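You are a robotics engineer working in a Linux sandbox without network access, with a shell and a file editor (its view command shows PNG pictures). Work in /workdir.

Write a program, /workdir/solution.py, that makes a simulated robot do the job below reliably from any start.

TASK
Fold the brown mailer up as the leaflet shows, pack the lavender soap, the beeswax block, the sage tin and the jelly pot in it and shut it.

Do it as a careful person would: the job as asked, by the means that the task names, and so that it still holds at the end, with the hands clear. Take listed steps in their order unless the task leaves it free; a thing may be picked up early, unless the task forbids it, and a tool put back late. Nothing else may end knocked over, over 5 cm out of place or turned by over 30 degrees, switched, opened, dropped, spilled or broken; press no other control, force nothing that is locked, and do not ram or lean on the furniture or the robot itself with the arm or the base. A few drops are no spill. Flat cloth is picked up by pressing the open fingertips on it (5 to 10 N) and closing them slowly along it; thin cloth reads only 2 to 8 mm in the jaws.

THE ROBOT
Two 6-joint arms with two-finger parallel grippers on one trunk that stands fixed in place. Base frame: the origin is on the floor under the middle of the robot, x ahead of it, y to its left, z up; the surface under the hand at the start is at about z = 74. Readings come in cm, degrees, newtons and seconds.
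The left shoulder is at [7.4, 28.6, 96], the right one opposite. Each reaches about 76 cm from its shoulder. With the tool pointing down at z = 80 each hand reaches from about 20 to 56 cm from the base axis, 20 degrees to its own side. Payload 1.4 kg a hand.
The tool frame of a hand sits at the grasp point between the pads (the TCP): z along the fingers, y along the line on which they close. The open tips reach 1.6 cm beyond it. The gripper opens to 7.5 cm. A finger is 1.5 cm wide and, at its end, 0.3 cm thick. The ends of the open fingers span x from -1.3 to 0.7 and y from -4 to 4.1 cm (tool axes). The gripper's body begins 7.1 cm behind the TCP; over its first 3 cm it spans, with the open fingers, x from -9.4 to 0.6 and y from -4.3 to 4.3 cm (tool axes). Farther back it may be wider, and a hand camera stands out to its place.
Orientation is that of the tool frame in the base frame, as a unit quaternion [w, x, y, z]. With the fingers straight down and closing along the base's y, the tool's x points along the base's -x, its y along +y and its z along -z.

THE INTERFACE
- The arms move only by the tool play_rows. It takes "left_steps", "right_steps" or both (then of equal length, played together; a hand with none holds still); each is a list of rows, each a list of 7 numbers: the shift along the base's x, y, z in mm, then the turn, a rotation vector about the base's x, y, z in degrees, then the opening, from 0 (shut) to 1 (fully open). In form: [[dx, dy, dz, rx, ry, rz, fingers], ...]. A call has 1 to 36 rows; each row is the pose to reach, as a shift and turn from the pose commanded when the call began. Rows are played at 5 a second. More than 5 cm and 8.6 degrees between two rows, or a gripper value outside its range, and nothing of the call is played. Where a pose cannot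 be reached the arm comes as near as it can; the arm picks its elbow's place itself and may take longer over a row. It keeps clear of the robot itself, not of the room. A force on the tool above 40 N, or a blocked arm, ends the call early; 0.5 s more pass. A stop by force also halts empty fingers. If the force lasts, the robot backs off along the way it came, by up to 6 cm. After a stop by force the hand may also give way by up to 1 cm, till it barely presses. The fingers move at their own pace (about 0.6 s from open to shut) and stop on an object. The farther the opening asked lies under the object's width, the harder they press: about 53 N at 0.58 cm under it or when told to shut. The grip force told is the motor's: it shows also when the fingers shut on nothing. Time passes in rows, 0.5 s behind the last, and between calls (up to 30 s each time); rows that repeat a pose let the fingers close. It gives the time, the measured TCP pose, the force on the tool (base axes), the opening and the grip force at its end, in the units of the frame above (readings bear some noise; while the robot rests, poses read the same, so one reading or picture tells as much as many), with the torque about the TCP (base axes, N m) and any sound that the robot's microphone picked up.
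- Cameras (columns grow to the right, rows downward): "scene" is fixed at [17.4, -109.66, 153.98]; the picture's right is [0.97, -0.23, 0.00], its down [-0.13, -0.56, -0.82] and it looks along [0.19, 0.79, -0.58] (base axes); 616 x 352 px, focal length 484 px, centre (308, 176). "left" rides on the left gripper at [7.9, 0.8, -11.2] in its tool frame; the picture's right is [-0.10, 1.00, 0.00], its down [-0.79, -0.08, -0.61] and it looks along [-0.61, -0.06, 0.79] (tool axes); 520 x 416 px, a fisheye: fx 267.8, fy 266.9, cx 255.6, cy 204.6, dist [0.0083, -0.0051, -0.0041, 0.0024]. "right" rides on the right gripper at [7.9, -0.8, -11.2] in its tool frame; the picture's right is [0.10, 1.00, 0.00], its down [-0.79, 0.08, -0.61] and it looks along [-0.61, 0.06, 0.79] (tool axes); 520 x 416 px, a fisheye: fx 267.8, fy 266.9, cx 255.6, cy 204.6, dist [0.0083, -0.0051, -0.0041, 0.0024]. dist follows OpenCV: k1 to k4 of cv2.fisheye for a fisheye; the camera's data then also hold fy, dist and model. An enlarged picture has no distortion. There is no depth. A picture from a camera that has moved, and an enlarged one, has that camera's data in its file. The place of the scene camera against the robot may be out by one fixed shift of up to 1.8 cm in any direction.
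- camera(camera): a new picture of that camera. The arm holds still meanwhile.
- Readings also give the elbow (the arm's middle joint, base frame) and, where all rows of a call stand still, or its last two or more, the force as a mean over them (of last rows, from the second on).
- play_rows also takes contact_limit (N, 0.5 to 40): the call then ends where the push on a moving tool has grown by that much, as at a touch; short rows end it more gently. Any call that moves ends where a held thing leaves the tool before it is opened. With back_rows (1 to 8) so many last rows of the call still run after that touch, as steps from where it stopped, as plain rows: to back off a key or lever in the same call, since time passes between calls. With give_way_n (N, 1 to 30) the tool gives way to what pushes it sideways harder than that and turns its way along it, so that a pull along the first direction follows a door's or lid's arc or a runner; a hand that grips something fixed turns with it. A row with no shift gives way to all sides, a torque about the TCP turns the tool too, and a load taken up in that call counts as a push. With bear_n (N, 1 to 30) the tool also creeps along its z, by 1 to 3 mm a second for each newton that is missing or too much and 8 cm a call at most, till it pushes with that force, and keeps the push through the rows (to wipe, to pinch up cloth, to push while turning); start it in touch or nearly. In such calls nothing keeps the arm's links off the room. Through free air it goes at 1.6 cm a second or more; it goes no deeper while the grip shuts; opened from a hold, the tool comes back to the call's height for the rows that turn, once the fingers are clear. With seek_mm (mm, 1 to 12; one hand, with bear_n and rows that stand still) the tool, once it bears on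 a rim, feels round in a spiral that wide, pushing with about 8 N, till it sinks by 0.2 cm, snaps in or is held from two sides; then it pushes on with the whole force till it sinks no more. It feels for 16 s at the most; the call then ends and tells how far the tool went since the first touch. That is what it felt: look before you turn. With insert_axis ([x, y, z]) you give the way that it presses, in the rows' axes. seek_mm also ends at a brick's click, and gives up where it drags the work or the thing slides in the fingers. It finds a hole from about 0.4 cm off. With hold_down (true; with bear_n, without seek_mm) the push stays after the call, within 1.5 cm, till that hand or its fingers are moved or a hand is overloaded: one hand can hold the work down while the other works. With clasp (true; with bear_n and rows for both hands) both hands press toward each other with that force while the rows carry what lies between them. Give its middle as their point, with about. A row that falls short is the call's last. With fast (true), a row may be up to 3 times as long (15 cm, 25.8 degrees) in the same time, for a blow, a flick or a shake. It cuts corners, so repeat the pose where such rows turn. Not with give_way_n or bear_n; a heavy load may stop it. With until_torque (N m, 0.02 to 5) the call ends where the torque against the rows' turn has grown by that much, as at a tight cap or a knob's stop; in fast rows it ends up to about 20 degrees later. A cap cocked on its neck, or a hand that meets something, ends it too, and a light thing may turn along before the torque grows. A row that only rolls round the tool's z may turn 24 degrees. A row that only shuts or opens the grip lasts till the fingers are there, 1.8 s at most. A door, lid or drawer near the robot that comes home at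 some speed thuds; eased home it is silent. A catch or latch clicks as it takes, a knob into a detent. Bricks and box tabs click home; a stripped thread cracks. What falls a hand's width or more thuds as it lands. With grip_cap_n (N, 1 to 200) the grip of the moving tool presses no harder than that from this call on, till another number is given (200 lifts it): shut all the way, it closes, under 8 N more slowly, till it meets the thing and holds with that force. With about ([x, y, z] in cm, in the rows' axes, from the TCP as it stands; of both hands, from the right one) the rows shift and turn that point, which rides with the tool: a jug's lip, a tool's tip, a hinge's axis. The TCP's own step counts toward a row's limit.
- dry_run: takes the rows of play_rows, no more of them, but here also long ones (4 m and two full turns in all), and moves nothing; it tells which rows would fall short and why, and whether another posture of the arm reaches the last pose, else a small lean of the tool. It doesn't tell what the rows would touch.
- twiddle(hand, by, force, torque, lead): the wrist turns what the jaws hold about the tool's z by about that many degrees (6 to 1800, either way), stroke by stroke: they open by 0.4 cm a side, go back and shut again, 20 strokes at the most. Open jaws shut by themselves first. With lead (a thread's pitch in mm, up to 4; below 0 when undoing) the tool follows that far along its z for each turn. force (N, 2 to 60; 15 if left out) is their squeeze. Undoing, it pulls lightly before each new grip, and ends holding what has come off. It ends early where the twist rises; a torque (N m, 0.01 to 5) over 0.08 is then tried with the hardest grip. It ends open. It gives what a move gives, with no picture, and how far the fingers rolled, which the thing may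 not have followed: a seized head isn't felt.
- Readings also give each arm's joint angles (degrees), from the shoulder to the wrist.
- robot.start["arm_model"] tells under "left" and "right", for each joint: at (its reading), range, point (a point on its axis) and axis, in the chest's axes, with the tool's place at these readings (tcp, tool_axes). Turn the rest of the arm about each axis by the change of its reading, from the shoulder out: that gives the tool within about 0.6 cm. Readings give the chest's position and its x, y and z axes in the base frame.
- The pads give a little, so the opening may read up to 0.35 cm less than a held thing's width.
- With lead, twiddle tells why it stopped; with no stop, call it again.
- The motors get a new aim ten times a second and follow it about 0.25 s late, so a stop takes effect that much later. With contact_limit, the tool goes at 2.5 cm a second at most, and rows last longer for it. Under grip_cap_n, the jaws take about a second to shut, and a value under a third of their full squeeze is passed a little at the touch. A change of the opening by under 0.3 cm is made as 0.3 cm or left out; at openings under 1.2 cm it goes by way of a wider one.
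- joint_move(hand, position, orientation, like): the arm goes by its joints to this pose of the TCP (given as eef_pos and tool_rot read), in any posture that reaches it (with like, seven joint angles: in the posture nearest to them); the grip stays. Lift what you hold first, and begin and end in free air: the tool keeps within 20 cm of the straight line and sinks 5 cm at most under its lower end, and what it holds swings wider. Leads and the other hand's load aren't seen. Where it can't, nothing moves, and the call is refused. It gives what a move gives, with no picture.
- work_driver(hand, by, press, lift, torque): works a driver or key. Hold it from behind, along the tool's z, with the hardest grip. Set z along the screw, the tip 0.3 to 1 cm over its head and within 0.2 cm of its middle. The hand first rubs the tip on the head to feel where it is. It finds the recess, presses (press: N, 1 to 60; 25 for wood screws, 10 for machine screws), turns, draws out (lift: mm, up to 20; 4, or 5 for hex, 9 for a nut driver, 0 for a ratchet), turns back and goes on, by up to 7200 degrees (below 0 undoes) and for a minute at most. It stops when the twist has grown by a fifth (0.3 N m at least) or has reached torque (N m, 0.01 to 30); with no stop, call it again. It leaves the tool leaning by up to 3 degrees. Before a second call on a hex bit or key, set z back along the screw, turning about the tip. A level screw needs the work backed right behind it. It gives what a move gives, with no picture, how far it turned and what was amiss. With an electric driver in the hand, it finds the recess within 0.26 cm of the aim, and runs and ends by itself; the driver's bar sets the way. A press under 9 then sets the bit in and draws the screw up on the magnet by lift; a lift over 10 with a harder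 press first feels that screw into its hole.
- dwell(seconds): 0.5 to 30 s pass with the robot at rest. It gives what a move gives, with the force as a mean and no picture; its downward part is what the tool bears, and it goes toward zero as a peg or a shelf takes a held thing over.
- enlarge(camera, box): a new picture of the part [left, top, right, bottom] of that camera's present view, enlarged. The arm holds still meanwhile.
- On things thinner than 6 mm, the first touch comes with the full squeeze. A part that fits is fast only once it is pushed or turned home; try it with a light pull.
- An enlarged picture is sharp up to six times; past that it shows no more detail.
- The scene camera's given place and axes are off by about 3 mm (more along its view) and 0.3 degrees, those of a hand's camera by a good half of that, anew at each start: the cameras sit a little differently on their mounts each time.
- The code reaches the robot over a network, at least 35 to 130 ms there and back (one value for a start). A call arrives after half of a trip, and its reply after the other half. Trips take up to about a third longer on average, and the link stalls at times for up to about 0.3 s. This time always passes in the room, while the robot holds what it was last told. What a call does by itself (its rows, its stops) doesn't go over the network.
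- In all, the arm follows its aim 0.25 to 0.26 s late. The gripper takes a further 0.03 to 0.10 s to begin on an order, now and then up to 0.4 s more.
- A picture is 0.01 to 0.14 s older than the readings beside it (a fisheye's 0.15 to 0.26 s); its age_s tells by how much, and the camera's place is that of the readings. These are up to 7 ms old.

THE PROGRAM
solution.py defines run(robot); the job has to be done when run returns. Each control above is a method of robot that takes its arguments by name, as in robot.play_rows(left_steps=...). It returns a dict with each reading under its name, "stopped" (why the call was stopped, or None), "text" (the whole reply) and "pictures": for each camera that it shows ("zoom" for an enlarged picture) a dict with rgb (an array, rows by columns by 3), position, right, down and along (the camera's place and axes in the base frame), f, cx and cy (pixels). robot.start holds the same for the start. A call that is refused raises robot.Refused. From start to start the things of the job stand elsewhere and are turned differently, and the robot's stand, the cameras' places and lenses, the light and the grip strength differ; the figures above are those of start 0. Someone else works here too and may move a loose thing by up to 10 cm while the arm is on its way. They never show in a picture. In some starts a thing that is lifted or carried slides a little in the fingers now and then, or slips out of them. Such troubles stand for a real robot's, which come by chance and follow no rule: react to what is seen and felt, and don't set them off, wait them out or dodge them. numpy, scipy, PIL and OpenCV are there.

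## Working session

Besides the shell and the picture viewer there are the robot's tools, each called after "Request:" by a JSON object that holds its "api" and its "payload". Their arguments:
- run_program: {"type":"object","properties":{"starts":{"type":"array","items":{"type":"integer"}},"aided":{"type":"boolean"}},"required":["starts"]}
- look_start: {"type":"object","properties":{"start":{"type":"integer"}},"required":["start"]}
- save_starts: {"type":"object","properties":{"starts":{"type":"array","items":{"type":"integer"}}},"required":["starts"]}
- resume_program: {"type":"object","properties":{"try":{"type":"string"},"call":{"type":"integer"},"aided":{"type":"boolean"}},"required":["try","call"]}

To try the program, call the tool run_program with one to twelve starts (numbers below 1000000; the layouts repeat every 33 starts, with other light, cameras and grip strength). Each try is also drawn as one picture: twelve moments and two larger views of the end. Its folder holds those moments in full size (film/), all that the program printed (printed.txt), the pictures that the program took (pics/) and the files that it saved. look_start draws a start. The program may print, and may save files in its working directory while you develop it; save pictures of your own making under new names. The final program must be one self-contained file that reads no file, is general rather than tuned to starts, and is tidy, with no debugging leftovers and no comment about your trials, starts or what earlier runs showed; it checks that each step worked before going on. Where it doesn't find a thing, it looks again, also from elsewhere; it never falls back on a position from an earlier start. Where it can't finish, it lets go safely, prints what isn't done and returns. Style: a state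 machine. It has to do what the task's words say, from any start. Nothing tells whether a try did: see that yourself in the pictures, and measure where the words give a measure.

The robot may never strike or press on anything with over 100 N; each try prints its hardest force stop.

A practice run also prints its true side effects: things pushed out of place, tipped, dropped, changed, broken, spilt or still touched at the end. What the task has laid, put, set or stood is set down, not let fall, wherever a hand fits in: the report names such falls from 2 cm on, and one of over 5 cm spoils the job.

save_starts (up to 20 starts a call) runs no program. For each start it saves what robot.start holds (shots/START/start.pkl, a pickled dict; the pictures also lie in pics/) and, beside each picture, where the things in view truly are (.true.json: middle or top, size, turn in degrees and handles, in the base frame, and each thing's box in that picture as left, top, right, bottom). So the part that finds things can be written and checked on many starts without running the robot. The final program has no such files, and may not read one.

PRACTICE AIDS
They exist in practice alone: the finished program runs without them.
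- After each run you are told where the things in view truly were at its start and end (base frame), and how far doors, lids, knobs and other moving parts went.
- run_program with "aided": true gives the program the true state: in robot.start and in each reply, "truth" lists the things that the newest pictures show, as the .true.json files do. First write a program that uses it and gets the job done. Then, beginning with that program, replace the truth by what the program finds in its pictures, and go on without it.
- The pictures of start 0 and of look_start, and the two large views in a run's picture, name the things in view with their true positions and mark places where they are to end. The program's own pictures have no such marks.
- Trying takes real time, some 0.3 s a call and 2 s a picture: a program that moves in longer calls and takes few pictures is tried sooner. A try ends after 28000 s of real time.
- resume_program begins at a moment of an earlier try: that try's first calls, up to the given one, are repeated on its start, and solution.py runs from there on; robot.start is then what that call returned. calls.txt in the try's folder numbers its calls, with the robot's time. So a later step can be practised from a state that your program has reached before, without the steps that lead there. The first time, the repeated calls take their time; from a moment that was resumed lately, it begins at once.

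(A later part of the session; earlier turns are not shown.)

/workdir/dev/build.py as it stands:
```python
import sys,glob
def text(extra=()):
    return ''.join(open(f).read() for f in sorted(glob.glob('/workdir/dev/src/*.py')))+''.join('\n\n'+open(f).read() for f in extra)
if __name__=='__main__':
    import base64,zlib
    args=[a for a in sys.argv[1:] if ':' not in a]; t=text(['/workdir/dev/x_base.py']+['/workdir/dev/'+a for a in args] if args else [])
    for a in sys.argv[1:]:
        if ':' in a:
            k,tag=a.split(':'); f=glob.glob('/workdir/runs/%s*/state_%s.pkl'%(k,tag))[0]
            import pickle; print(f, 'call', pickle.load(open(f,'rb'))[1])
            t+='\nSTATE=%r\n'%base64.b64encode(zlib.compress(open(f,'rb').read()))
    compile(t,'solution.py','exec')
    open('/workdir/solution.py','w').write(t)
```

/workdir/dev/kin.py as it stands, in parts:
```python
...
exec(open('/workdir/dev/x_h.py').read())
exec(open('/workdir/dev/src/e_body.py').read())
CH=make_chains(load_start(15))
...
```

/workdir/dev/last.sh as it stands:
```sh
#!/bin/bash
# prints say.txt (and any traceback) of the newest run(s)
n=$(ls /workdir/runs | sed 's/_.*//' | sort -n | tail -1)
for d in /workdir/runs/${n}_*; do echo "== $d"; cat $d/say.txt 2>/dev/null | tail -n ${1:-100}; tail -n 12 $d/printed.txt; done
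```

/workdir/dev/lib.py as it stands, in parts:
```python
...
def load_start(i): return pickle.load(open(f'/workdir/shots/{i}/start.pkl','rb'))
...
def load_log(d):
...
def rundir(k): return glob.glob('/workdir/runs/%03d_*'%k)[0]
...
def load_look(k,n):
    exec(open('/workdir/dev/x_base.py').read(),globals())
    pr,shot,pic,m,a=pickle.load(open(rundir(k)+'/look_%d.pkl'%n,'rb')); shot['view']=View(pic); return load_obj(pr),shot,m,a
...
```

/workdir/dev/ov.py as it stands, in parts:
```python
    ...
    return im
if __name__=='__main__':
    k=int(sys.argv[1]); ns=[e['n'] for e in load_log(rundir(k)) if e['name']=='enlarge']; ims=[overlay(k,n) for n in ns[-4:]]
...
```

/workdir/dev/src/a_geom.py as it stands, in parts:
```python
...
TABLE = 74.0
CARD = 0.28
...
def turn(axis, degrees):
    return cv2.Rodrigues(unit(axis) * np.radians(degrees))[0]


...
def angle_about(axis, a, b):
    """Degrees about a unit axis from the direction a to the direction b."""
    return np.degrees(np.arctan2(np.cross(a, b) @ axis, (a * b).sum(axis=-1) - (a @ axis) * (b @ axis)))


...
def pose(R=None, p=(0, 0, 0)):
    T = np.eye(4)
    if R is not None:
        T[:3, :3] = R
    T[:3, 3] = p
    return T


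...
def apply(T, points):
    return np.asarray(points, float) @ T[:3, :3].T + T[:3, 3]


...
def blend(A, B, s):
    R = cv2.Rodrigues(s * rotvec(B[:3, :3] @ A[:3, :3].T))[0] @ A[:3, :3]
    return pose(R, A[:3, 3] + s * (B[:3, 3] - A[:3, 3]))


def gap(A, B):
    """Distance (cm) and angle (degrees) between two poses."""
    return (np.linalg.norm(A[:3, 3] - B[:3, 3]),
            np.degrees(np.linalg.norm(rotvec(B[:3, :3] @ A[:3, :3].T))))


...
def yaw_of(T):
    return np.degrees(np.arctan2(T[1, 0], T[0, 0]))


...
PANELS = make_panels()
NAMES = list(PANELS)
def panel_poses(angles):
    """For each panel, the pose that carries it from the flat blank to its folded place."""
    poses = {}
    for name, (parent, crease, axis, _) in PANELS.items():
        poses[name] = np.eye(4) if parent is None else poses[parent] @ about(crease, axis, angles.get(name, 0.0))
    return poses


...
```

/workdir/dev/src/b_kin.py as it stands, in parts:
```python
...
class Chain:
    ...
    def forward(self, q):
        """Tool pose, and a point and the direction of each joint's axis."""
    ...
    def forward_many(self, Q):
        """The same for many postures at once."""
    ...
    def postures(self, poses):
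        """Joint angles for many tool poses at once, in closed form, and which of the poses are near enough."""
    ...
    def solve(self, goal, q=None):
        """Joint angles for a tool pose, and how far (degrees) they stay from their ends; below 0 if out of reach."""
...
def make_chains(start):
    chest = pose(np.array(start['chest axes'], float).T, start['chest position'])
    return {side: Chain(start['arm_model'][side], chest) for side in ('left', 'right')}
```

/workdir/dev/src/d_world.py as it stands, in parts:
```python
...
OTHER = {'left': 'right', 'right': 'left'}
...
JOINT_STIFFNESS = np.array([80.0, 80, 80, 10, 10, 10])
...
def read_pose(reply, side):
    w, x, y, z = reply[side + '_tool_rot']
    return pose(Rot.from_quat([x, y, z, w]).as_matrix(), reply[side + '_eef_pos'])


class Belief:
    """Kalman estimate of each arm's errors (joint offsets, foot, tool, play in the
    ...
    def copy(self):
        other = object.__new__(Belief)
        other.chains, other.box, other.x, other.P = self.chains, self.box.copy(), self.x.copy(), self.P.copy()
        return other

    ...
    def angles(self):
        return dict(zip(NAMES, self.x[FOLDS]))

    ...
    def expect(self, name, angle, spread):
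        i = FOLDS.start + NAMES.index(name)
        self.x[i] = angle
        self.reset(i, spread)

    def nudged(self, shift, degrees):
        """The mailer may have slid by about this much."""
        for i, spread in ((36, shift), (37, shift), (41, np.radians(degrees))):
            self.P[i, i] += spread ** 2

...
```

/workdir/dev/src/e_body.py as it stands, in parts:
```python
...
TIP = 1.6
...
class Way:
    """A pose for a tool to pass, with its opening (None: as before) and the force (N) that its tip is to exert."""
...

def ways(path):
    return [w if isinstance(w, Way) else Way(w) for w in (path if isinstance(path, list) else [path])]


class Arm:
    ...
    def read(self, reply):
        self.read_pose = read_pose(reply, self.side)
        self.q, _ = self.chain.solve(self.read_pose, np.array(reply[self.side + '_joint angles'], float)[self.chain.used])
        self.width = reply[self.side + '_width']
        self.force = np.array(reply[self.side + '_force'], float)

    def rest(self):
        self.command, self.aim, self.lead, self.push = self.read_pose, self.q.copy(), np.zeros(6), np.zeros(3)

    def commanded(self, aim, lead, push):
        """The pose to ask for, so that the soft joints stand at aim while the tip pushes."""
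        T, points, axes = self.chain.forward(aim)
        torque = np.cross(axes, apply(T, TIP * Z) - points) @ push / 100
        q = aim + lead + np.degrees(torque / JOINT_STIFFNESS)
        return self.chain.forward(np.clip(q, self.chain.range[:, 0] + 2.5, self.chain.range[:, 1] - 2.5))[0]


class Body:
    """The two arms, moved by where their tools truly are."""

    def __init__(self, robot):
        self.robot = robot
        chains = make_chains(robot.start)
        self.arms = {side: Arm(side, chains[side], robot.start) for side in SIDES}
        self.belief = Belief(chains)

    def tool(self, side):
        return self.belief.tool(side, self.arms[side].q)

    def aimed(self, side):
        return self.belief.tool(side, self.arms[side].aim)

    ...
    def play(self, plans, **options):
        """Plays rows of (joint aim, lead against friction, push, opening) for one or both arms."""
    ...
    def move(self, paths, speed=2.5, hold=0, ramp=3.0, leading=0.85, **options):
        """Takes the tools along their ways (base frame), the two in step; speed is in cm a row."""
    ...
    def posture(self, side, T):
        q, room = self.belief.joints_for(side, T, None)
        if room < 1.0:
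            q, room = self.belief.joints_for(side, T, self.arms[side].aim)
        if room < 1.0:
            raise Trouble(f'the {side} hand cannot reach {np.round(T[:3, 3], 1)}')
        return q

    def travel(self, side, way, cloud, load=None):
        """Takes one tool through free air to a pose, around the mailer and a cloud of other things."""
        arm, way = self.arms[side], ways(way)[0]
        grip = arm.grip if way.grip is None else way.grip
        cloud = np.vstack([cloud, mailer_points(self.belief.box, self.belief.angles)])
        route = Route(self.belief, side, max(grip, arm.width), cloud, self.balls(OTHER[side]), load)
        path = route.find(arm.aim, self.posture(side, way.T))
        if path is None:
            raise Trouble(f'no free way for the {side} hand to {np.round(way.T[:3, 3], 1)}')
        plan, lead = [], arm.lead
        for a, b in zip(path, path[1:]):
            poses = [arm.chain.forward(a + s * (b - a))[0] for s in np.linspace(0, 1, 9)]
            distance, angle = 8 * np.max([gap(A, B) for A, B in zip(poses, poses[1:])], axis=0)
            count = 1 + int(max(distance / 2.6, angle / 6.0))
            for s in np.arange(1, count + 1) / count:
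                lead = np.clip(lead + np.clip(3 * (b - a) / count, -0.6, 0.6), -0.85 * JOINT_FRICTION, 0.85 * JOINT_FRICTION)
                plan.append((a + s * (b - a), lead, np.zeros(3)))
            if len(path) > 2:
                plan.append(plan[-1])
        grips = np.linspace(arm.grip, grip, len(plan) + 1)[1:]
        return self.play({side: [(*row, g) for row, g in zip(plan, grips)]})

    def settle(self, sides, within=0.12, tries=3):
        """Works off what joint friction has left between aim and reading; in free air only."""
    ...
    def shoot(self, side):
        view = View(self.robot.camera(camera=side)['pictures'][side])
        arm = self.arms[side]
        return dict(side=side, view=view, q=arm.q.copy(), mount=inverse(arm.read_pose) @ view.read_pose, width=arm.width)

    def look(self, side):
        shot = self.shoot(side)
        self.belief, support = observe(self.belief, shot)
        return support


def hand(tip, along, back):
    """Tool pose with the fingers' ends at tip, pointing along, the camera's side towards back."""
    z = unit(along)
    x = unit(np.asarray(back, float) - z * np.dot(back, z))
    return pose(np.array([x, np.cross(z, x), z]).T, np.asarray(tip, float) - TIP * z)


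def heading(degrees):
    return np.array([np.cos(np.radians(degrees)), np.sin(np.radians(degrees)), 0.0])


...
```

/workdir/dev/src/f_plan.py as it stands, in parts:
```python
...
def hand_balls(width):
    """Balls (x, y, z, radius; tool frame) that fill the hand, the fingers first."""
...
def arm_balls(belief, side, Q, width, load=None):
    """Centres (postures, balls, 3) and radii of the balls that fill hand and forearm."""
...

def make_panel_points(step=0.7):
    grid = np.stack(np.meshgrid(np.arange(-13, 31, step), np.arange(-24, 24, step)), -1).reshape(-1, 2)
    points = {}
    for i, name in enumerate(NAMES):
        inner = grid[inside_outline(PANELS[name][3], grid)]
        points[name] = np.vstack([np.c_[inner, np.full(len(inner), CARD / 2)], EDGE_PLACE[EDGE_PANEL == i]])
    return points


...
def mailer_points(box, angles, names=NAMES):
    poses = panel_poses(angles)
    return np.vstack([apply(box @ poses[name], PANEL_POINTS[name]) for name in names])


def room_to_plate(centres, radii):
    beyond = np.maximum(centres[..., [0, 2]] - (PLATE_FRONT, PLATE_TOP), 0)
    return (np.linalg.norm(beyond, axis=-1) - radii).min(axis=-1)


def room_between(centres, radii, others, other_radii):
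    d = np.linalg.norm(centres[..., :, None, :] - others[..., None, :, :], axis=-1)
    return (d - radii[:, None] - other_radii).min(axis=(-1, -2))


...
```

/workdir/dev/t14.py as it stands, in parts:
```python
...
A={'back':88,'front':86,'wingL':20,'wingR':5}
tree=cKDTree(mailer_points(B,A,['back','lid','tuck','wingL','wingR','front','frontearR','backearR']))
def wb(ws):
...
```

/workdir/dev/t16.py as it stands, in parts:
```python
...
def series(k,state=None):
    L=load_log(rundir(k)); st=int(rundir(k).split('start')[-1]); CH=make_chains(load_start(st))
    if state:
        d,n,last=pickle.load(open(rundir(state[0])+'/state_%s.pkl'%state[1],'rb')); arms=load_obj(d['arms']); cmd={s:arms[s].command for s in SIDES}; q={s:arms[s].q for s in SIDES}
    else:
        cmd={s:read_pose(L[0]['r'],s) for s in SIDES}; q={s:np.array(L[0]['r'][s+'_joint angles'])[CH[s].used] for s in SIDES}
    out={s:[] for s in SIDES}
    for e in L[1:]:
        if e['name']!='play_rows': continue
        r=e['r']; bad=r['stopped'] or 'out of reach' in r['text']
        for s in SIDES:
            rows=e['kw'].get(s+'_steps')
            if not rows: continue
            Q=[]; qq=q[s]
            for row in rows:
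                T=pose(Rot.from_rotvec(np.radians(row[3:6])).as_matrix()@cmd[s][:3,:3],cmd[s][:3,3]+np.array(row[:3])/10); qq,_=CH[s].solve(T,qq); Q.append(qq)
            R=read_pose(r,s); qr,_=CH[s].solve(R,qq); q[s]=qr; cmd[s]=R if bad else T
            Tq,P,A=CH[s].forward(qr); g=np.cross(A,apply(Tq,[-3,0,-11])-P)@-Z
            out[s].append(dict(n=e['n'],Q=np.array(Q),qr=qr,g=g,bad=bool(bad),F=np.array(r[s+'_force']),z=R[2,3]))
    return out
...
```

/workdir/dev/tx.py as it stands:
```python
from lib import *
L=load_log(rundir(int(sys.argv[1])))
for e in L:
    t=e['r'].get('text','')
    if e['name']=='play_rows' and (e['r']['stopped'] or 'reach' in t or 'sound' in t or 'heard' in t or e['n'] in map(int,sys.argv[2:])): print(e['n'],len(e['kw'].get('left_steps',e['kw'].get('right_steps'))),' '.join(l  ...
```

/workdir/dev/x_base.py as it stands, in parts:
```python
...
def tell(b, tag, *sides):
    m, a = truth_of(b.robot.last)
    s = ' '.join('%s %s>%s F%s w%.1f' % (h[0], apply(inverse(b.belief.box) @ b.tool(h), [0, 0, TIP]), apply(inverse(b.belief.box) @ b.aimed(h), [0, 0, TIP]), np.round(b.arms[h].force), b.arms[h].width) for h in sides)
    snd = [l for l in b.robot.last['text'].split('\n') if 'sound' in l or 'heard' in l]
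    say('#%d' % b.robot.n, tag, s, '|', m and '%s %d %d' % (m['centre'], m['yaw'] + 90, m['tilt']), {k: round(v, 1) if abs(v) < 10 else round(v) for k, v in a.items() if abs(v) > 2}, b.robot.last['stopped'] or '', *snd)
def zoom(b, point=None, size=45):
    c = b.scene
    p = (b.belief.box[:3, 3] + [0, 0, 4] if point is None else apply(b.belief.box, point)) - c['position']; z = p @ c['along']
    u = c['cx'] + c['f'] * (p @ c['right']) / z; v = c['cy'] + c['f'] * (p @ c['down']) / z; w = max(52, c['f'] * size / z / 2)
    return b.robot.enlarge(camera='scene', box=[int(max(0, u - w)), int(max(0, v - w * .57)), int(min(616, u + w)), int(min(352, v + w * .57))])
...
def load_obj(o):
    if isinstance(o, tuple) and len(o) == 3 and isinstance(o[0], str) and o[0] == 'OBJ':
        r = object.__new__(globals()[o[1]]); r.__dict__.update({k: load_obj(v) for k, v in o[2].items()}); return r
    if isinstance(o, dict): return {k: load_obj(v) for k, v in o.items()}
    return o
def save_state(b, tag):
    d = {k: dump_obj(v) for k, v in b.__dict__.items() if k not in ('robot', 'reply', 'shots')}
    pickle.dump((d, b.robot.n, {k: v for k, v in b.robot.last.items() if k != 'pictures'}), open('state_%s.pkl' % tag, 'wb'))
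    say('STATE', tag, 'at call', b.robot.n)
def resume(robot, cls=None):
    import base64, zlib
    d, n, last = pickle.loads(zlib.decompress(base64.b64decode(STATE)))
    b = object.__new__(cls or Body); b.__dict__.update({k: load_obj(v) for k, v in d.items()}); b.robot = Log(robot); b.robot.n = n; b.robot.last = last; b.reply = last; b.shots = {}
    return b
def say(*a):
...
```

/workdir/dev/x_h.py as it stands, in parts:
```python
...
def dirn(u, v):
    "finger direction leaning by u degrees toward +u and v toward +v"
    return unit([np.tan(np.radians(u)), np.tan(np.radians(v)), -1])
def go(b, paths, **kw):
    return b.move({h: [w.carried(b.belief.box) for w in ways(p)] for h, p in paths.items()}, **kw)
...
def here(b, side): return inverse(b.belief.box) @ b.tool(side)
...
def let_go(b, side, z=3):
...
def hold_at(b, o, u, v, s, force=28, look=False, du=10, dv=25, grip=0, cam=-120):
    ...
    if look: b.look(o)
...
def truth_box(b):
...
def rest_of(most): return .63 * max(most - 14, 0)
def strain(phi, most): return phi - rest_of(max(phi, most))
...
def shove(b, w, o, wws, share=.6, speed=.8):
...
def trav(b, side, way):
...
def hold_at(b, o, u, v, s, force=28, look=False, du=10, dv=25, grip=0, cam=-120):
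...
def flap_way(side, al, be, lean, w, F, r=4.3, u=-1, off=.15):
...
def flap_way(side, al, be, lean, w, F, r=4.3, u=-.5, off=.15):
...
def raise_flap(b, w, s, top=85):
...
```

```bash
cd /workdir/dev; python3 - <<'EOF'
s=open('src/e_body.py').read()
s=s.replace('''        self.command, self.aim, self.lead, self.push = self.read_pose, self.q.copy(), np.zeros(6), np.zeros(3)

    def commanded(self, aim, lead, push):
        """The pose to ask for, so that the soft joints stand at aim while the tip pushes."""
        T, points, axes = self.chain.forward(aim)
        torque = np.cross(axes, apply(T, TIP * Z) - points) @ push / 100
        q = aim + lead + np.degrees(torque / JOINT_STIFFNESS)
        return self.chain.forward(np.clip(q, self.chain.range[:, 0] + 2.5, self.chain.range[:, 1] - 2.5))[0]
''','''        self.command, self.aim, self.lead, self.push = self.read_pose, self.q.copy(), np.zeros(6), np.zeros(3)
        self.arrivals = 0

    def braced(self, Q, push):
        """The joint angles to ask for, so that the soft joints stand at Q while the tip pushes."""
        R, p, points, axes = self.chain.forward_many(np.atleast_2d(Q))
        torque = np.cross(axes, (p + TIP * R[:, :, 2])[:, None] - points) @ push / 100
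        return Q + np.degrees(torque / JOINT_STIFFNESS)

    def commanded(self, aim, lead, push):
        q = self.braced(aim, push)[0] + lead
        return self.chain.forward(np.clip(q, self.chain.range[:, 0] + 2.5, self.chain.range[:, 1] - 2.5))[0]

    def arrived(self):
        """After a long move through free air: works off any standing offset between command and reading."""
        self.arrivals += 1
        due = self.chain.forward(self.aim - 0.15 * self.lead)[0]
        distance, angle = gap(due, self.read_pose)
        share = max(0.8 / self.arrivals, 0.25) * min(1.0, 2.0 / (distance + 0.01), 6.0 / (angle + 0.01))
        got = blend(due, self.read_pose, share)
        self.command = pose(self.command[:3, :3] @ due[:3, :3].T @ got[:3, :3], self.command[:3, 3] + got[:3, 3] - due[:3, 3])
''')
s=s.replace('''        return self.play({side: [(*row, g) for row, g in zip(plan, grips)]})
''','''        done = self.play({side: [(*row, g) for row, g in zip(plan, grips)]})
        if done and len(plan) > 5:
            arm.arrived()
        return done

    def awkwardness(self, side, station, cloud):
        """For each pose of a station, a cost that grows as it nears the joints' ends, the things, the robot or the other arm."""
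        arm, other, box = self.arms[side], self.arms[OTHER[side]], self.belief.box
        Q, room = self.belief.postures(side, box @ station.poses)
        braced = arm.braced(Q, box[:3, :3] @ station.push)
        room = np.minimum(room, arm.chain.room(braced) + 2)
        cost = np.full(len(Q), np.inf)
        i = np.flatnonzero((room > 3) & np.isfinite(station.dislike))
        if not len(i):
            return cost
        centres, radii = arm_balls(self.belief, side, Q[i], station.grip, station.load)
        need = room_needed(station.grip, len(radii))
        panels = [name for name in NAMES if name not in station.spare]
        tree = cKDTree(np.vstack([cloud, mailer_points(box, station.angles, panels)]))
        k = need > 0
        free = np.minimum(tree.query(centres[:, k], distance_upper_bound=9.0)[0] - CARD / 2, centres[:, k, 2] - TABLE)
        cost[i] = penalty(room[i] / 14) + penalty(((free - radii[k]) / need[k]).min(axis=1)) + station.dislike[i]
        keep = cost[i] < cost.min() + 6
        i, k = i[keep], radii > 0.9
        others, other_radii = arm_balls(self.belief, OTHER[side], np.vstack([other.q, other.braced(other.aim, other.push)]), other.width)
        apart, plate = np.inf, np.inf
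        for mine, theirs in zip((centres[keep], arm_balls(self.belief, side, braced[i], station.grip, station.load)[0]), others):
            apart = np.minimum(apart, room_between(mine[:, k], radii[k], theirs[other_radii > 0.9], other_radii[other_radii > 0.9]))
            plate = np.minimum(plate, room_to_plate(mine, radii))
        total = np.full(len(Q), np.inf)
        total[i] = cost[i] + penalty((apart - 1.5) / 3) + penalty(plate / 2)
        return total

    def choose(self, side, stations, cloud, stiffness=0.004):
        """One pose of each station, with the least awkwardness and turning in all (with no stiffness: the same one of each).
        Gives their indices and the greatest awkwardness."""
        costs = [self.awkwardness(side, station, cloud) for station in stations]
        if stiffness is None:
            best = [int(np.argmin(np.sum(costs, axis=0)))] * len(stations)
            return best, max(cost[best[0]] for cost in costs)
        usable = [np.argsort(cost)[:min(500, np.isfinite(cost).sum())] for cost in costs]
        if not all(len(i) for i in usable):
            return None, np.inf
        quats = [Rot.from_matrix(station.poses[i, :3, :3]).as_quat() for station, i in zip(stations, usable)]
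        total, came = costs[0][usable[0]], []
        for k in range(1, len(stations)):
            turned = 2 * np.degrees(np.arccos(np.minimum(np.abs(quats[k - 1] @ quats[k].T), 1)))
            paths = total[:, None] + stiffness * turned ** 2 / 4
            came.append(paths.argmin(axis=0))
            total = paths.min(axis=0) + costs[k][usable[k]]
        chain = [int(total.argmin())]
        for step in reversed(came):
            chain.insert(0, step[chain[0]])
        best = [i[k] for i, k in zip(usable, chain)]
        return best, max(cost[i] for cost, i in zip(costs, best))
''')
s=s.replace('''def ways(path):''','''class Station:
    """Poses (mailer frame) among which a hand is to choose at one point of its way, and the mailer's folds there."""

    def __init__(self, poses, angles, grip=0.0, push=(0, 0, 0), spare=(), dislike=0.0, load=None):
        self.poses, self.angles, self.grip, self.push = np.array(poses), angles, grip, np.array(push, float)
        self.spare, self.dislike, self.load = spare, dislike + np.zeros(len(poses)), load

    def way(self, i):
        return Way(self.poses[i], self.grip, self.push)


def make_attitudes():
    """Turns of a hand: fingers down or leaning by up to 70 degrees, rolled in steps of 20."""
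    return np.array([turn(heading(towards + 90), -lean) @ turn(Z, back) @ np.diag([1.0, -1, -1])
                     for lean in range(0, 71, 10)
                     for towards in np.linspace(0, 360, max(1, round(36 * np.sin(np.radians(lean)))), endpoint=False)
                     for back in range(0, 360, 20)])


def touching(point, towards):
    """Poses, one for each attitude, in which the shut fingertips touch this point as they push towards a direction."""
    poses = np.tile(np.eye(4), (len(ATTITUDES), 1, 1))
    proud = np.abs(towards @ ATTITUDES[:, :, :2].transpose(1, 0, 2).reshape(3, -1)).reshape(-1, 2) @ (0.6, 0.3)
    poses[:, :3, :3] = ATTITUDES
    poses[:, :3, 3] = point - proud[:, None] * towards - TIP * ATTITUDES[:, :, 2]
    return poses


def ways(path):''')
s+='''

ATTITUDES = make_attitudes()
'''
open('src/e_body.py','w').write(s)
s=open('src/f_plan.py').read()
s=s.replace('''def make_panel_points''','''def room_needed(width, count):
    """Room (cm) that each of an arm's balls should keep from the things; none for the fingertips."""
    balls, _ = hand_balls(width)
    away = np.hypot(balls[:, 0], TIP - balls[:, 2])
    return np.r_[np.where(away < 2.0, 0.0, np.minimum(0.13 * away, 1.3)), np.full(count - len(balls), 1.5)]


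def penalty(ratio):
    """Small where there is more room than needed (ratio 1), steep where there is none."""
    return np.exp(np.minimum(3 * (0.5 - ratio), 8))


def make_panel_points''')
open('src/f_plan.py','w').write(s)
s=open('x_base.py').read()
s=s.replace("b.reply = last; b.shots = {}","b.reply = last; b.shots = {}\n    for a in b.arms.values(): a.arrivals = getattr(a, 'arrivals', 0)")
open('x_base.py','w').write(s)
EOF
cat > x_h2.py <<'EOF'
NONE = np.zeros((0, 3))
def spot_on(angles, name, spot):
    "point on the outer face of a panel, and the direction that folds it"
    T = panel_poses(angles)[name]; return apply(T, [*spot, 0]), T[:3, 2]
def lever_of(angles, crease, point):
    T = panel_poses(angles)[crease]; return np.linalg.norm(np.cross(T[:3, :3] @ PANELS[crease][2], point - apply(T, PANELS[crease][1])))
def angle_of(angles, crease, panel, spot, point):
    "fold angle at which the spot lies in the direction of point"
    T = panel_poses(angles)[crease]; o = apply(T, PANELS[crease][1])
    return angles[crease] + angle_about(T[:3, :3] @ PANELS[crease][2], spot_on(angles, panel, spot)[0] - o, point - o)
def describe(T):
    z = T[:3, 2]; return '(%d %d c%d)' % (np.degrees(np.arctan2(z[0], -z[2])), np.degrees(np.arctan2(z[1], -z[2])), yaw_of(T))
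def bend(b, w, o, crease, panel, spot, to, moment, most=0, dwell=0, start=None, back_to=None, extra=0):
    import time; t = time.time()
    A = b.belief.angles; a0 = A[crease] - 16 if start is None else start
    def station(a, A, m, off=0):
        B = {**A, crease: a}; p, n = spot_on(B, panel, spot); F = moment * max(0, strain(a, m)) / strain(143, 143) / lever_of(B, crease, p)
        return Station(touching(p - off * n, n), {**A, crease: max(a, A[crease])}, 0, F * n)
    marks = np.linspace(a0, to, 2 + int((to - a0) / 24))
    best, worst = b.choose(w, [station(a, A, most) for a in marks], NONE)
    say('bend', crease, 'worst %.1f' % worst, '%.1fs' % (time.time() - t), *[describe(pose(ATTITUDES[i])) for i in best])
    def way(a, A, m, off=0):
        k = np.interp(a, marks, np.arange(len(marks))); i = min(int(k), len(marks) - 2); s = station(a, A, m, off)
        return Way(blend(s.poses[best[i]], s.poses[best[i + 1]], k - i), 0, s.push)
    T = way(a0, A, most).T; T0 = T @ pose(p=-4 * Z)
    trav(b, w, Way(T0, 0)); b.settle([w]); b.look(w); A = b.belief.angles
    go(b, {w: way(a0, A, most)}, speed=1.2)
    shove(b, w, o, [way(a, A, most) for a in marks[1:]], speed=1); aim = to
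    for i in range(3):
        T = here(b, w); n = spot_on({**A, crease: to}, panel, spot)[1]; got = angle_of({**A, crease: to}, crease, panel, spot, apply(T, TIP * Z) + np.abs(n @ T[:3, :2]) @ (.6, .3) * n)
        tell(b, 'at %d got %d' % (aim, got), w)
        if got > to - 3 or not dwell: break
        aim += min(1.2 * (to - got), 15); shove(b, w, o, [way(aim, A, most)])
    if dwell: b.robot.dwell(seconds=dwell); tell(b, 'dwelt', w)
    most = max(most, got); rest = rest_of(most); a1 = rest - 14 if back_to is None else back_to
    shove(b, w, o, [way(a, A, most + 10) for a in np.linspace(to, a1, 2 + int((to - a1) / 24))[1:]], speed=1.2)
    go(b, {w: here(b, w) @ pose(p=-4.5 * Z)}); b.belief.expect(crease, rest, 8); b.belief.nudged(.3, 1); b.look(w); tell(b, crease + ' done', w)
    return most
EOF
cat > x_e29.py <<'EOF'
def run(robot):
    b = resume(robot); truth_box(b); w, o, s, S = 'right', 'left', -1, 'R'
    let_go(b, w, 3); trav(b, w, hand([-4, -22, 14], dirn(0, 30), -Y))
    hold_at(b, o, -1.5, 3, s, 24, du=14, dv=15, cam=-95, look=True); truth_box(b)
    bend(b, w, o, 'frontearR', 'frontearR', (-8.2, -13.5), 152, 8, dwell=15); truth_box(b)
    bend(b, w, o, 'backearR', 'backearR', (8.2, -13.5), 143, 8, dwell=15); truth_box(b)
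    save_state(b, 'a')
EOF
cat > k7.py <<'EOF'
from lib import *
import base64,zlib,time
for f in ('x_base.py','x_h.py','x_h2.py'): exec(open(f).read())
def say(*a): print(*a)
def offline(k,tag):
    d,n,last=pickle.load(open(rundir(k)+'/state_%s.pkl'%tag,'rb')); b=object.__new__(Body); b.__dict__.update({k: load_obj(v) for k, v in d.items()})
    return b
def put(b,side,T,push=(0,0,0),grip=0):
    a=b.arms[side]; a.q=a.aim=b.posture(side,b.belief.box@T); a.push=np.array(push,float); a.width=a.grip=grip
def plan(b,w,crease,panel,spot,a0,to,moment,most=0):
    A=b.belief.angles; t=time.time()
    def station(a, A, m, off=0):
        B = {**A, crease: a}; p, n = spot_on(B, panel, spot); F = moment * max(0, strain(a, m)) / strain(143, 143) / lever_of(B, crease, p)
        return Station(touching(p - off * n, n), {**A, crease: max(a, A[crease])}, 0, F * n)
    marks = np.linspace(a0, to, 2 + int((to - a0) / 24)); S=[station(a, A, most) for a in marks]
    best, worst = b.choose(w, S, NONE)
    if best is None: print('none'); return
    print(w,crease, 'worst %.1f' % worst, '%.1fs' % (time.time() - t), *[describe(pose(ATTITUDES[i]))+'%.1f'%b.awkwardness(w,s,NONE)[i] for i,s in zip(best,S)])
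if __name__=='__main__':
    b=offline(54,'a'); print(b.belief.box[:2,3],yaw_of(b.belief.box))
    put(b,'left',hand([-1.5,3,.5],dirn(14,-15),heading(95)),-24*Z)
    plan(b,'right','frontearR','frontearR',(-8.2,-13.5),-29,152,8)
    b.belief.expect('frontearR',88,1)
    plan(b,'right','backearR','backearR',(8.2,-13.5),-16,143,8)
    plan(b,'right','back','lid',(16,-7.5),62,100,30,143)
    plan(b,'right','front','front',(-10.5,-5.5),62,96,30,143)
EOF
python3 k7.py
```

```text
[44.3 -0.7] 3.0170409041780952
right frontearR worst 0.2 1.7s (50 0 c150)0.2 (50 0 c150)0.2 (49 14 c147)0.1 (47 27 c147)0.0 (42 36 c150)0.0 (36 42 c153)0.0 (27 47 c157)0.0 (27 47 c157)0.1 (14 49 c162)0.2
right backearR worst 0.2 1.2s (-5 59 c-178)0.1 (-5 59 c-178)0.1 (14 59 c175)0.0 (31 58 c159)0.0 (31 58 c159)0.0 (31 58 c159)0.0 (42 55 c144)0.1 (42 55 c144)0.2
right back worst 1.0 0.3s (14 59 c175)0.1 (-5 59 c-178)1.0 (-5 59 c-178)0.3
right front worst 0.3 1.0s (31 58 c-30)0.2 (31 58 c-30)0.2 (31 58 c-30)0.3
```

```bash
cd /workdir/dev; sed -i 's/0, F \* n)$/0, F * n, dislike=(.15 + .04 * F) * np.linalg.norm(np.cross(ATTITUDES[:, :, 2], n), axis=1))/' x_h2.py; grep -n dislike x_h2.py | cut -c1-60; python3 build.py x_h.py x_h2.py x_e29.py 054:a
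```

```text
18:        return Station(touching(p - off * n, n), {**A, cr
/workdir/runs/054_start15/state_a.pkl call 343
```

Request:
{"api": "resume_program", "payload": {"try": "054_start15", "call": 343, "aided": true}}

```text
start 15: the program crashed; ended at 727 s after 18 calls; force stops 0; side effects: gift box is still touched; picture: runs/056_start15/film.png
truly, at the start (base frame, cm): brown mailer middle [34.4, 0.3, 74.1], turned -90.0 degrees; lavender soap middle [55.4, -23.8, 75.2], turned -66.0 degrees; brown mailer inside top [34.8, 0.3, 74.3], turned -90.0 degrees; beeswax block middle [42.8, 37.0, 75.0], turned -31.0 degrees; sage tin middle [64.9, 20.8, 75.2], turned 13.0 degrees; jelly pot middle [63.5, -21.9, 75.9], turned -15.0 degrees; brown mailer left outer wall middle [34.3, 13.3, 74.1], turned to 0.0 degrees (shut 90.0, open 0.0); brown mailer right outer wall middle [34.5, -12.7, 74.1], turned to 0.0 degrees (shut 90.0, open 0.0); brown mailer left wall top middle [34.3, 16.8, 74.1], turned to 0.0 degrees (shut 90.0, open 0.0); brown mailer left front ear middle [25.2, 12.5, 74.1], turned to -0.0 degrees (shut 90.0, open 0.0); brown mailer right wall top middle [34.5, -16.1, 74.1], turned to 0.0 degrees (shut 90.0, open 0.0); brown mailer right front ear middle [25.3, -12.0, 74.1], turned to -0.0 degrees (shut 90.0, open 0.0); brown mailer left inner wall middle [34.3, 20.3, 74.1], turned to 0.0 degrees (shut 90.0, open 0.0); brown mailer right inner wall middle [34.6, -19.6, 74.1], turned to 0.0 degrees (shut 90.0, open 0.0); brown mailer right back ear middle [43.7, -11.8, 74.1], turned to 0.0 degrees (shut 90.0, open 0.0); brown mailer front wall middle [25.1, 0.3, 74.1], turned to 0.0 degrees (shut 90.0, open 0.0)
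truly, at the end (base frame, cm): brown mailer middle [44.3, -0.5, 74.1], turned -87.0 degrees; lavender soap middle [55.4, -23.8, 75.2], turned -66.0 degrees; brown mailer inside top [44.7, -0.5, 74.3], turned -87.0 degrees; beeswax block middle [42.8, 37.0, 75.0], turned -31.0 degrees; sage tin middle [64.9, 20.8, 75.2], turned 13.0 degrees; jelly pot middle [63.5, -21.9, 75.9], turned -15.0 degrees; brown mailer left front ear middle [40.0, 8.6, 77.6], turned to 94.8 degrees (shut 90.0, open 0.0); brown mailer right front ear middle [40.9, -10.1, 77.6], turned to 89.7 degrees (shut 90.0, open 0.0); brown mailer front wall middle [37.7, -0.8, 77.2], turned to 81.0 degrees (shut 90.0, open 0.0); brown mailer left back ear middle [47.7, 9.1, 77.5], turned to 91.9 degrees (shut 90.0, open 0.0); brown mailer left outer wall middle [43.8, 11.8, 76.2], turned to 40.0 degrees (shut 90.0, open 0.0); brown mailer right outer wall middle [44.9, -13.5, 74.2], turned to 0.0 degrees (shut 90.0, open 0.0); brown mailer right wall top middle [45.1, -16.9, 74.2], turned to 0.8 degrees (shut 90.0, open 0.0); brown mailer back wall middle [50.8, -0.2, 77.3], turned to 83.5 degrees (shut 90.0, open 0.0); brown mailer right inner wall middle [45.2, -20.4, 74.2], turned to 0.1 degrees (shut 90.0, open 0.0); brown mailer left wall top middle [43.7, 14.4, 78.4], turned to 1.3 degrees (shut 90.0, open 0.0)
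truly, parts that move: brown mailer left outer wall turns from 90 (shut) to 0 (open) degrees: 0 at the start, 0 to 40.1 on the way, 40 at the end; brown mailer right outer wall turns from 90 (shut) to 0 (open) degrees: 0 at the start, 0 to 0 on the way, 0 at the end; brown mailer left wall top turns from 90 (shut) to 0 (open) degrees: 0 at the start, 0 to 1.3 on the way, 1.3 at the end; brown mailer left front ear turns from 90 (shut) to 0 (open) degrees: -0 at the start, -0 to 94.8 on the way, 94.8 at the end; brown mailer right wall top turns from 90 (shut) to 0 (open) degrees: 0 at the start, 0 to 0.8 on the way, 0.8 at the end; brown mailer right front ear turns from 90 (shut) to 0 (open) degrees: -0 at the start, -13.3 to 148.4 on the way, 89.7 at the end; brown mailer left inner wall turns from 90 (shut) to 0 (open) degrees: 0 at the start, 0 to 1.4 on the way, 1.4 at the end; brown mailer right inner wall turns from 90 (shut) to 0 (open) degrees: 0 at the start, 0 to 0.1 on the way, 0.1 at the end
Traceback (most recent call last):
  File "solution.py", line 1368, in run
    bend(b, w, o, 'backearR', 'backearR', (8.2, -13.5), 143, 8, dwell=15); truth_box(b)
    ~~~~^^^^^^^^^^^^^^^^^^^^^^^^^^^^^^^^^^^^^^^^^^^^^^^^^^^^^^^^^^^^^^^^^
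  File "solution.py", line 1348, in bend
    trav(b, w, Way(T0, 0)); b.settle([w]); b.look(w); A = b.belief.angles
    ~~~~^^^^^^^^^^^^^^^^^^
  File "solution.py", line 1211, in trav
    import time; t = time.time(); ok = b.travel(side, ways(way)[0].carried(b.belief.box), np.zeros((0, 3)))
                                       ~~~~~~~~^^^^^^^^^^^^^^^^^^^^^^^^^^^^^^^^^^^^^^^^^^^^^^^^^^^^^^^^^^^^
  File "solution.py", line 809, in travel
    path = route.find(arm.aim, self.posture(side, way.T))
                               ~~~~~~~~~~~~^^^^^^^^^^^^^
  File "solution.py", line 800, in posture
    raise Trouble(f'the {side} hand cannot reach {np.round(T[:3, 3], 1)}')
<run_path>.Trouble: the right hand cannot reach [ 53.8 -18.   78.8]
```

```bash
cd /workdir/dev; ./last.sh; python3 tx.py 056
```

```text
== /workdir/runs/056_start15
   #351 look l 0.72 [44.2 -0.6] 3.0 
press miss 0.33
#353 hold l [-2.8  3.9 -0.2]>[-2.   3.6  0.5] F[ 1. -2. 22.] w0.0 | [44.3, -0.5, 74.1] 3 0 {'frontearL': 95, 'front': 89, 'backearL': 92, 'outerL': 40, 'back': 84, 'wingL': 36} 
bend frontearR worst 0.4 1.7s (50 0 c150) (50 0 c150) (49 14 c147) (47 27 c147) (42 36 c150) (36 42 c153) (27 47 c157) (27 47 c157) (14 49 c162)
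travel right False 7.9s time: 701.2
left_eef_pos: [40.31, 1.85, 75.91]
left_tool_rot: [0.181, 0.652, 0.736, -0.025]
left_force: [0.9, -1.7, 20.8]
left_ft_torque: [0.08, 0.01, -0.02]
left_width: 0.0
left_grip_force: 39.0
left
   #355 look r 0.74 [44.4 -0.5] 2.8 
#357 at 152 got 150 r [-3.4 -6.   2.8]>[-3.5 -6.3  2.2] F[-2. -1.  1.] w0.0 | [44.3, -0.5, 74.1] 3 0 {'frontearR': 144, 'frontearL': 95, 'front': 82, 'backearL': 92, 'outerL': 40, 'back': 84} 
#358 dwelt r [-3.4 -6.   2.8]>[-3.5 -6.3  2.2] F[-2. -1.  1.] w0.0 | [44.3, -0.5, 74.1] 3 0 {'frontearR': 148, 'frontearL': 95, 'front': 81, 'backearL': 92, 'outerL': 40, 'back': 84} 
   #361 look r 0.67 [44.1 -0.6] 2.9 frontearR 86~8(90)
#361 frontearR done r [ -4.  -13.1   6.2]>[ -4.8 -13.3   5.3] F[ 2.  0. -0.] w0.0 | [44.3, -0.5, 74.1] 3 0 {'frontearL': 95, 'frontearR': 90, 'front': 81, 'backearL': 92, 'outerL': 40, 'back': 84} 
bend backearR worst 0.4 1.2s (-5 59 c-178) (-5 59 c-178) (-5 59 c-178) (-5 59 c-178) (14 59 c175) (31 58 c159) (50 67 c155) (50 67 c155)
  File "solution.py", line 1348, in bend
    trav(b, w, Way(T0, 0)); b.settle([w]); b.look(w); A = b.belief.angles
    ~~~~^^^^^^^^^^^^^^^^^^
  File "solution.py", line 1211, in trav
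    import time; t = time.time(); ok = b.travel(side, ways(way)[0].carried(b.belief.box), np.zeros((0, 3)))
                                       ~~~~~~~~^^^^^^^^^^^^^^^^^^^^^^^^^^^^^^^^^^^^^^^^^^^^^^^^^^^^^^^^^^^^
  File "solution.py", line 809, in travel
    path = route.find(arm.aim, self.posture(side, way.T))
                               ~~~~~~~~~~~~^^^^^^^^^^^^^
  File "solution.py", line 800, in posture
    raise Trouble(f'the {side} hand cannot reach {np.round(T[:3, 3], 1)}')
<run_path>.Trouble: the right hand cannot reach [ 53.8 -18.   78.8]
354 26 right hand out of reach, approached as far as the arm can: row 24 (row 24: the arm would meet the robot's body; short by 0.6 cm and 5.0 degrees)
```

```bash
cd /workdir/dev; cat > t20.py <<'EOF'
from lib import *
exec(open('x_base.py').read())
import re
for k in range(19,70):
  try: L=load_log(rundir(k))
  except Exception: continue
  CH=make_chains(load_start(int(rundir(k).split('start')[-1]))); B=Belief(CH)
  for e in L:
    m=re.search(r"(left|right) hand out of reach.*robot's body.*",e['r'].get('text',''))
    if m and e['name']=='play_rows':
        s=m[1]; q,_=CH[s].solve(read_pose(e['r'],s)); c,r=arm_balls(B,s,q,e['r'][s+'_width']); c=c[0]
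        d=np.linalg.norm(np.maximum(c[:,[0,2]]-(15,90.5),0),axis=1)-r; i=np.argsort(d)[:3]
        print(k,e['n'],s,q.astype(int),[(int(j-len(r)),np.round(c[j],1).tolist(),float(r[j]),round(float(d[j]),1)) for j in i])
EOF
python3 t20.py; ls /workdir/runs/056_start15/film
```

```text
19 27 left [ 34  21 135  19  88  34] [(-12, [16.7, 14.1, 87.1], 2.2, -0.5), (-11, [20.1, 14.1, 87.4], 1.0, 4.1), (-10, [22.1, 14.1, 87.5], 1.0, 6.1)]
19 28 left [ 34  21 135  18  88  35] [(-12, [16.6, 13.9, 87.0], 2.2, -0.6), (-11, [20.0, 14.0, 87.3], 1.0, 4.0), (-10, [22.0, 14.0, 87.4], 1.0, 6.0)]
19 72 right [ 30  21 136  15  82  30] [(-12, [17.3, -15.4, 87.0], 2.2, 0.1), (-11, [20.7, -15.4, 87.2], 1.0, 4.7), (-10, [22.7, -15.4, 87.2], 1.0, 6.7)]
19 73 right [ 30  21 136  15  82  31] [(-12, [17.2, -15.3, 86.8], 2.2, -0.0), (-11, [20.6, -15.3, 87.0], 1.0, 4.6), (-10, [22.6, -15.3, 87.1], 1.0, 6.6)]
34 101 left [ 14  17 159 -32  38  41] [(-12, [15.8, 17.7, 88.2], 2.2, -1.4), (-11, [19.2, 18.4, 88.3], 1.0, 3.2), (-10, [21.1, 18.8, 88.3], 1.0, 5.1)]
36 128 right [ 51  20 154 -31  93 -49] [(-1, [21.1, -11.2, 91.1], 4.3, 1.9), (-13, [20.5, -11.8, 92.2], 3.2, 2.5), (-3, [18.2, -14.8, 96.9], 4.4, 2.8)]
42 141 right [ 68  24 141 -15 117 -47] [(-1, [16.5, -3.4, 91.3], 4.3, -2.6), (-13, [15.7, -3.8, 92.3], 3.2, -1.3), (-14, [17.8, -3.0, 89.6], 3.2, -0.4)]
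56 354 right [ 41   7 158 -28 115  39] [(-12, [18.5, -12.9, 81.7], 2.2, 1.3), (-1, [22.8, -15.3, 94.4], 4.3, 4.4), (-11, [20.7, -13.5, 84.3], 1.0, 4.7)]
00_673s.png
01_673s.png
02_673s.png
03_723s.png
04_723s.png
05_723s.png
06_723s.png
07_723s.png
08_723s.png
09_727s.png
10_727s.png
11_727s.png
```

View /workdir/runs/056_start15/film.png

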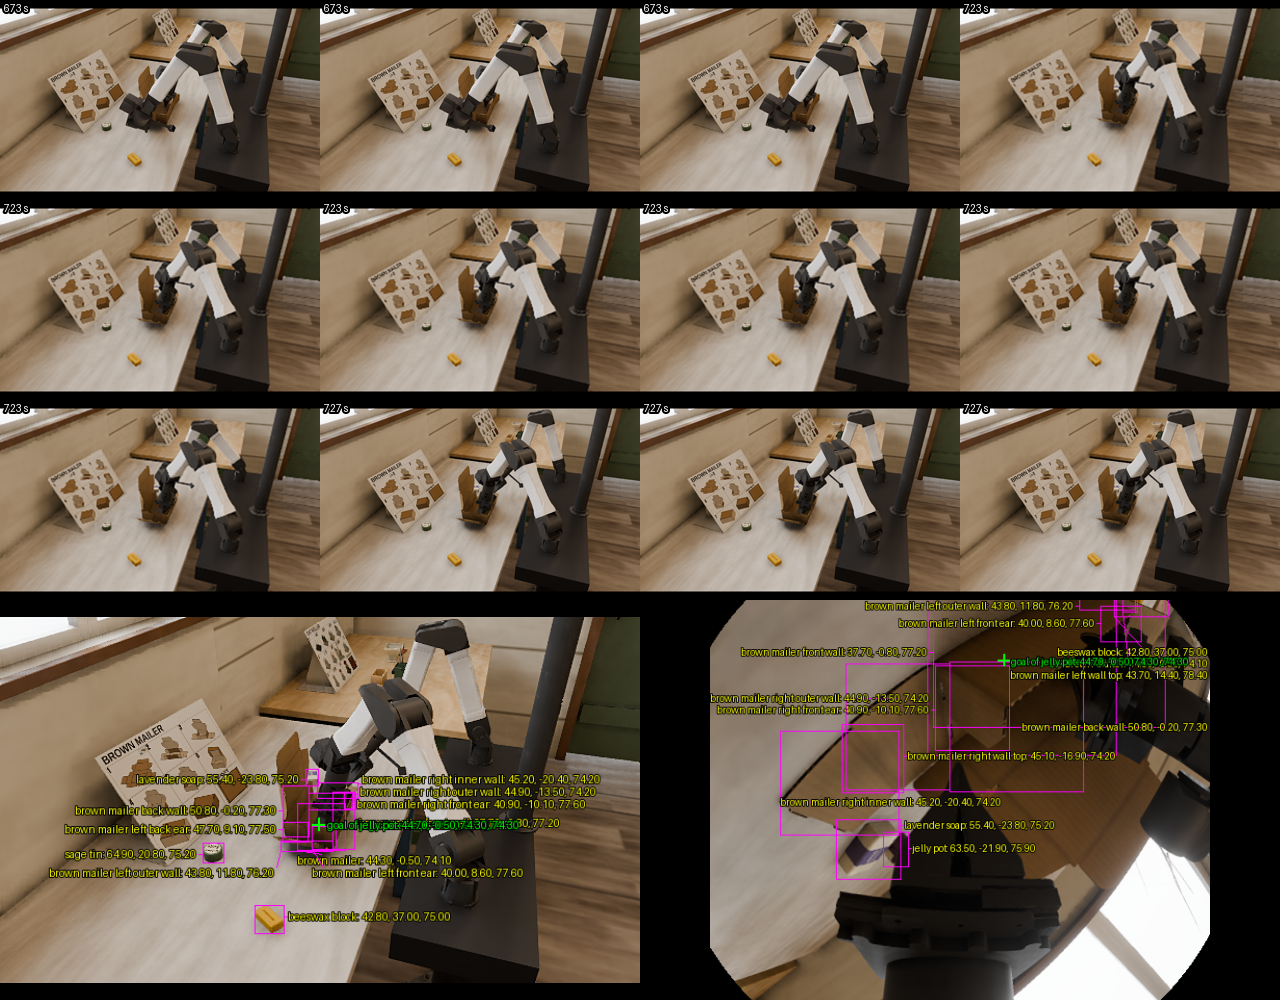

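```bash
cd /workdir/dev; sed -i 's/penalty(plate \/ 2)/penalty((plate - 1) \/ 2)/' src/e_body.py; python3 - <<'EOF'
s=open('x_h2.py').read()
s=s.replace("""    best, worst = b.choose(w, [station(a, A, most) for a in marks], NONE)
""","""    S = [station(a, A, most) for a in marks]; S.insert(0, Station(S[0].poses @ pose(p=-3.5 * Z), A))
    best, worst = b.choose(w, S, NONE); T0 = S[0].poses[best.pop(0)]
""").replace("    T = way(a0, A, most).T; T0 = T @ pose(p=-4 * Z)\n","")
s=s.replace("go(b, {w: here(b, w) @ pose(p=-4.5 * Z)}); b.belief.expect(crease, rest, 8)","withdraw(b, w, 4.5); b.belief.expect(crease, rest, 8)")
s+='''def withdraw(b, w, d):
    T = b.aimed(w); P = np.array([T @ pose(p=-x * Z) for x in np.linspace(d, 0, 10)]); room = b.belief.postures(w, P)[1]
    b.move({w: P[np.argmax(room > 4)]})
'''
open('x_h2.py','w').write(s)
EOF
cat > x_e29.py <<'EOF'
def run(robot):
    b = resume(robot); truth_box(b); w, o, s, S = 'right', 'left', -1, 'R'
    let_go(b, w, 3); trav(b, w, hand([-4, -22, 14], dirn(0, 30), -Y))
    hold_at(b, o, -1.5, 3, s, 24, du=14, dv=15, cam=-95, look=True); truth_box(b)
    bend(b, w, o, 'frontearR', 'frontearR', (-8.2, -13.5), 150, 8, dwell=15); truth_box(b)
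    bend(b, w, o, 'backearR', 'backearR', (8.2, -13.5), 143, 8, dwell=15); truth_box(b)
    raise_flap(b, w, s, 80); truth_box(b)
    bend(b, w, o, 'front', 'front', (-10.5, -5.5), 96, 30, 143, back_to=70); truth_box(b)
    bend(b, w, o, 'back', 'lid', (16, -7.5), 98, 30, 143, back_to=72); truth_box(b)
    W = lambda *a, **k: flap_way(S, *a, **k)
    trav(b, w, W(25, 4, 35, 0, 0, r=8)); b.settle([w], .3); b.look(w)
    save_state(b, 'a')
    for row in (((30, 4, 35, 0, 0), (60, 8, 32, 0, 1.5), (88, 18, 28, 0, 3)), ((90, 35, 22, 0, 4), (90, 55, 15, 0, 4.5)), ((90, 72, 8, 3, 5), (90, 88, 0, 6.8, 5)), ((90, 105, 0, 6.2, 5), (90, 120, 0, 5, 5)), ((90, 135, 0, 4.1, 5), (90, 150, 0, 3.1, 4)), ((90, 165, 0, 2.1, 2), (90, 180, 0, .9, 0))):
        shove(b, w, o, [W(*a) for a in row]); tell(b, 'roll %d' % row[-1][1], w); zoom(b)
    go(b, {w: W(90, 180, 0, .3, 0)}, hold=3); tell(b, 'squeezed', w)
    go(b, {w: Way(W(90, 180, 0, .9, 0).T, 3)}, hold=2); let_go(b, w, 8); tell(b, 'open', w); zoom(b); b.shoot(w)
    save_state(b, 'b')
EOF
python3 build.py x_h.py x_h2.py x_e29.py 054:a
```

```text
/workdir/runs/054_start15/state_a.pkl call 343
```

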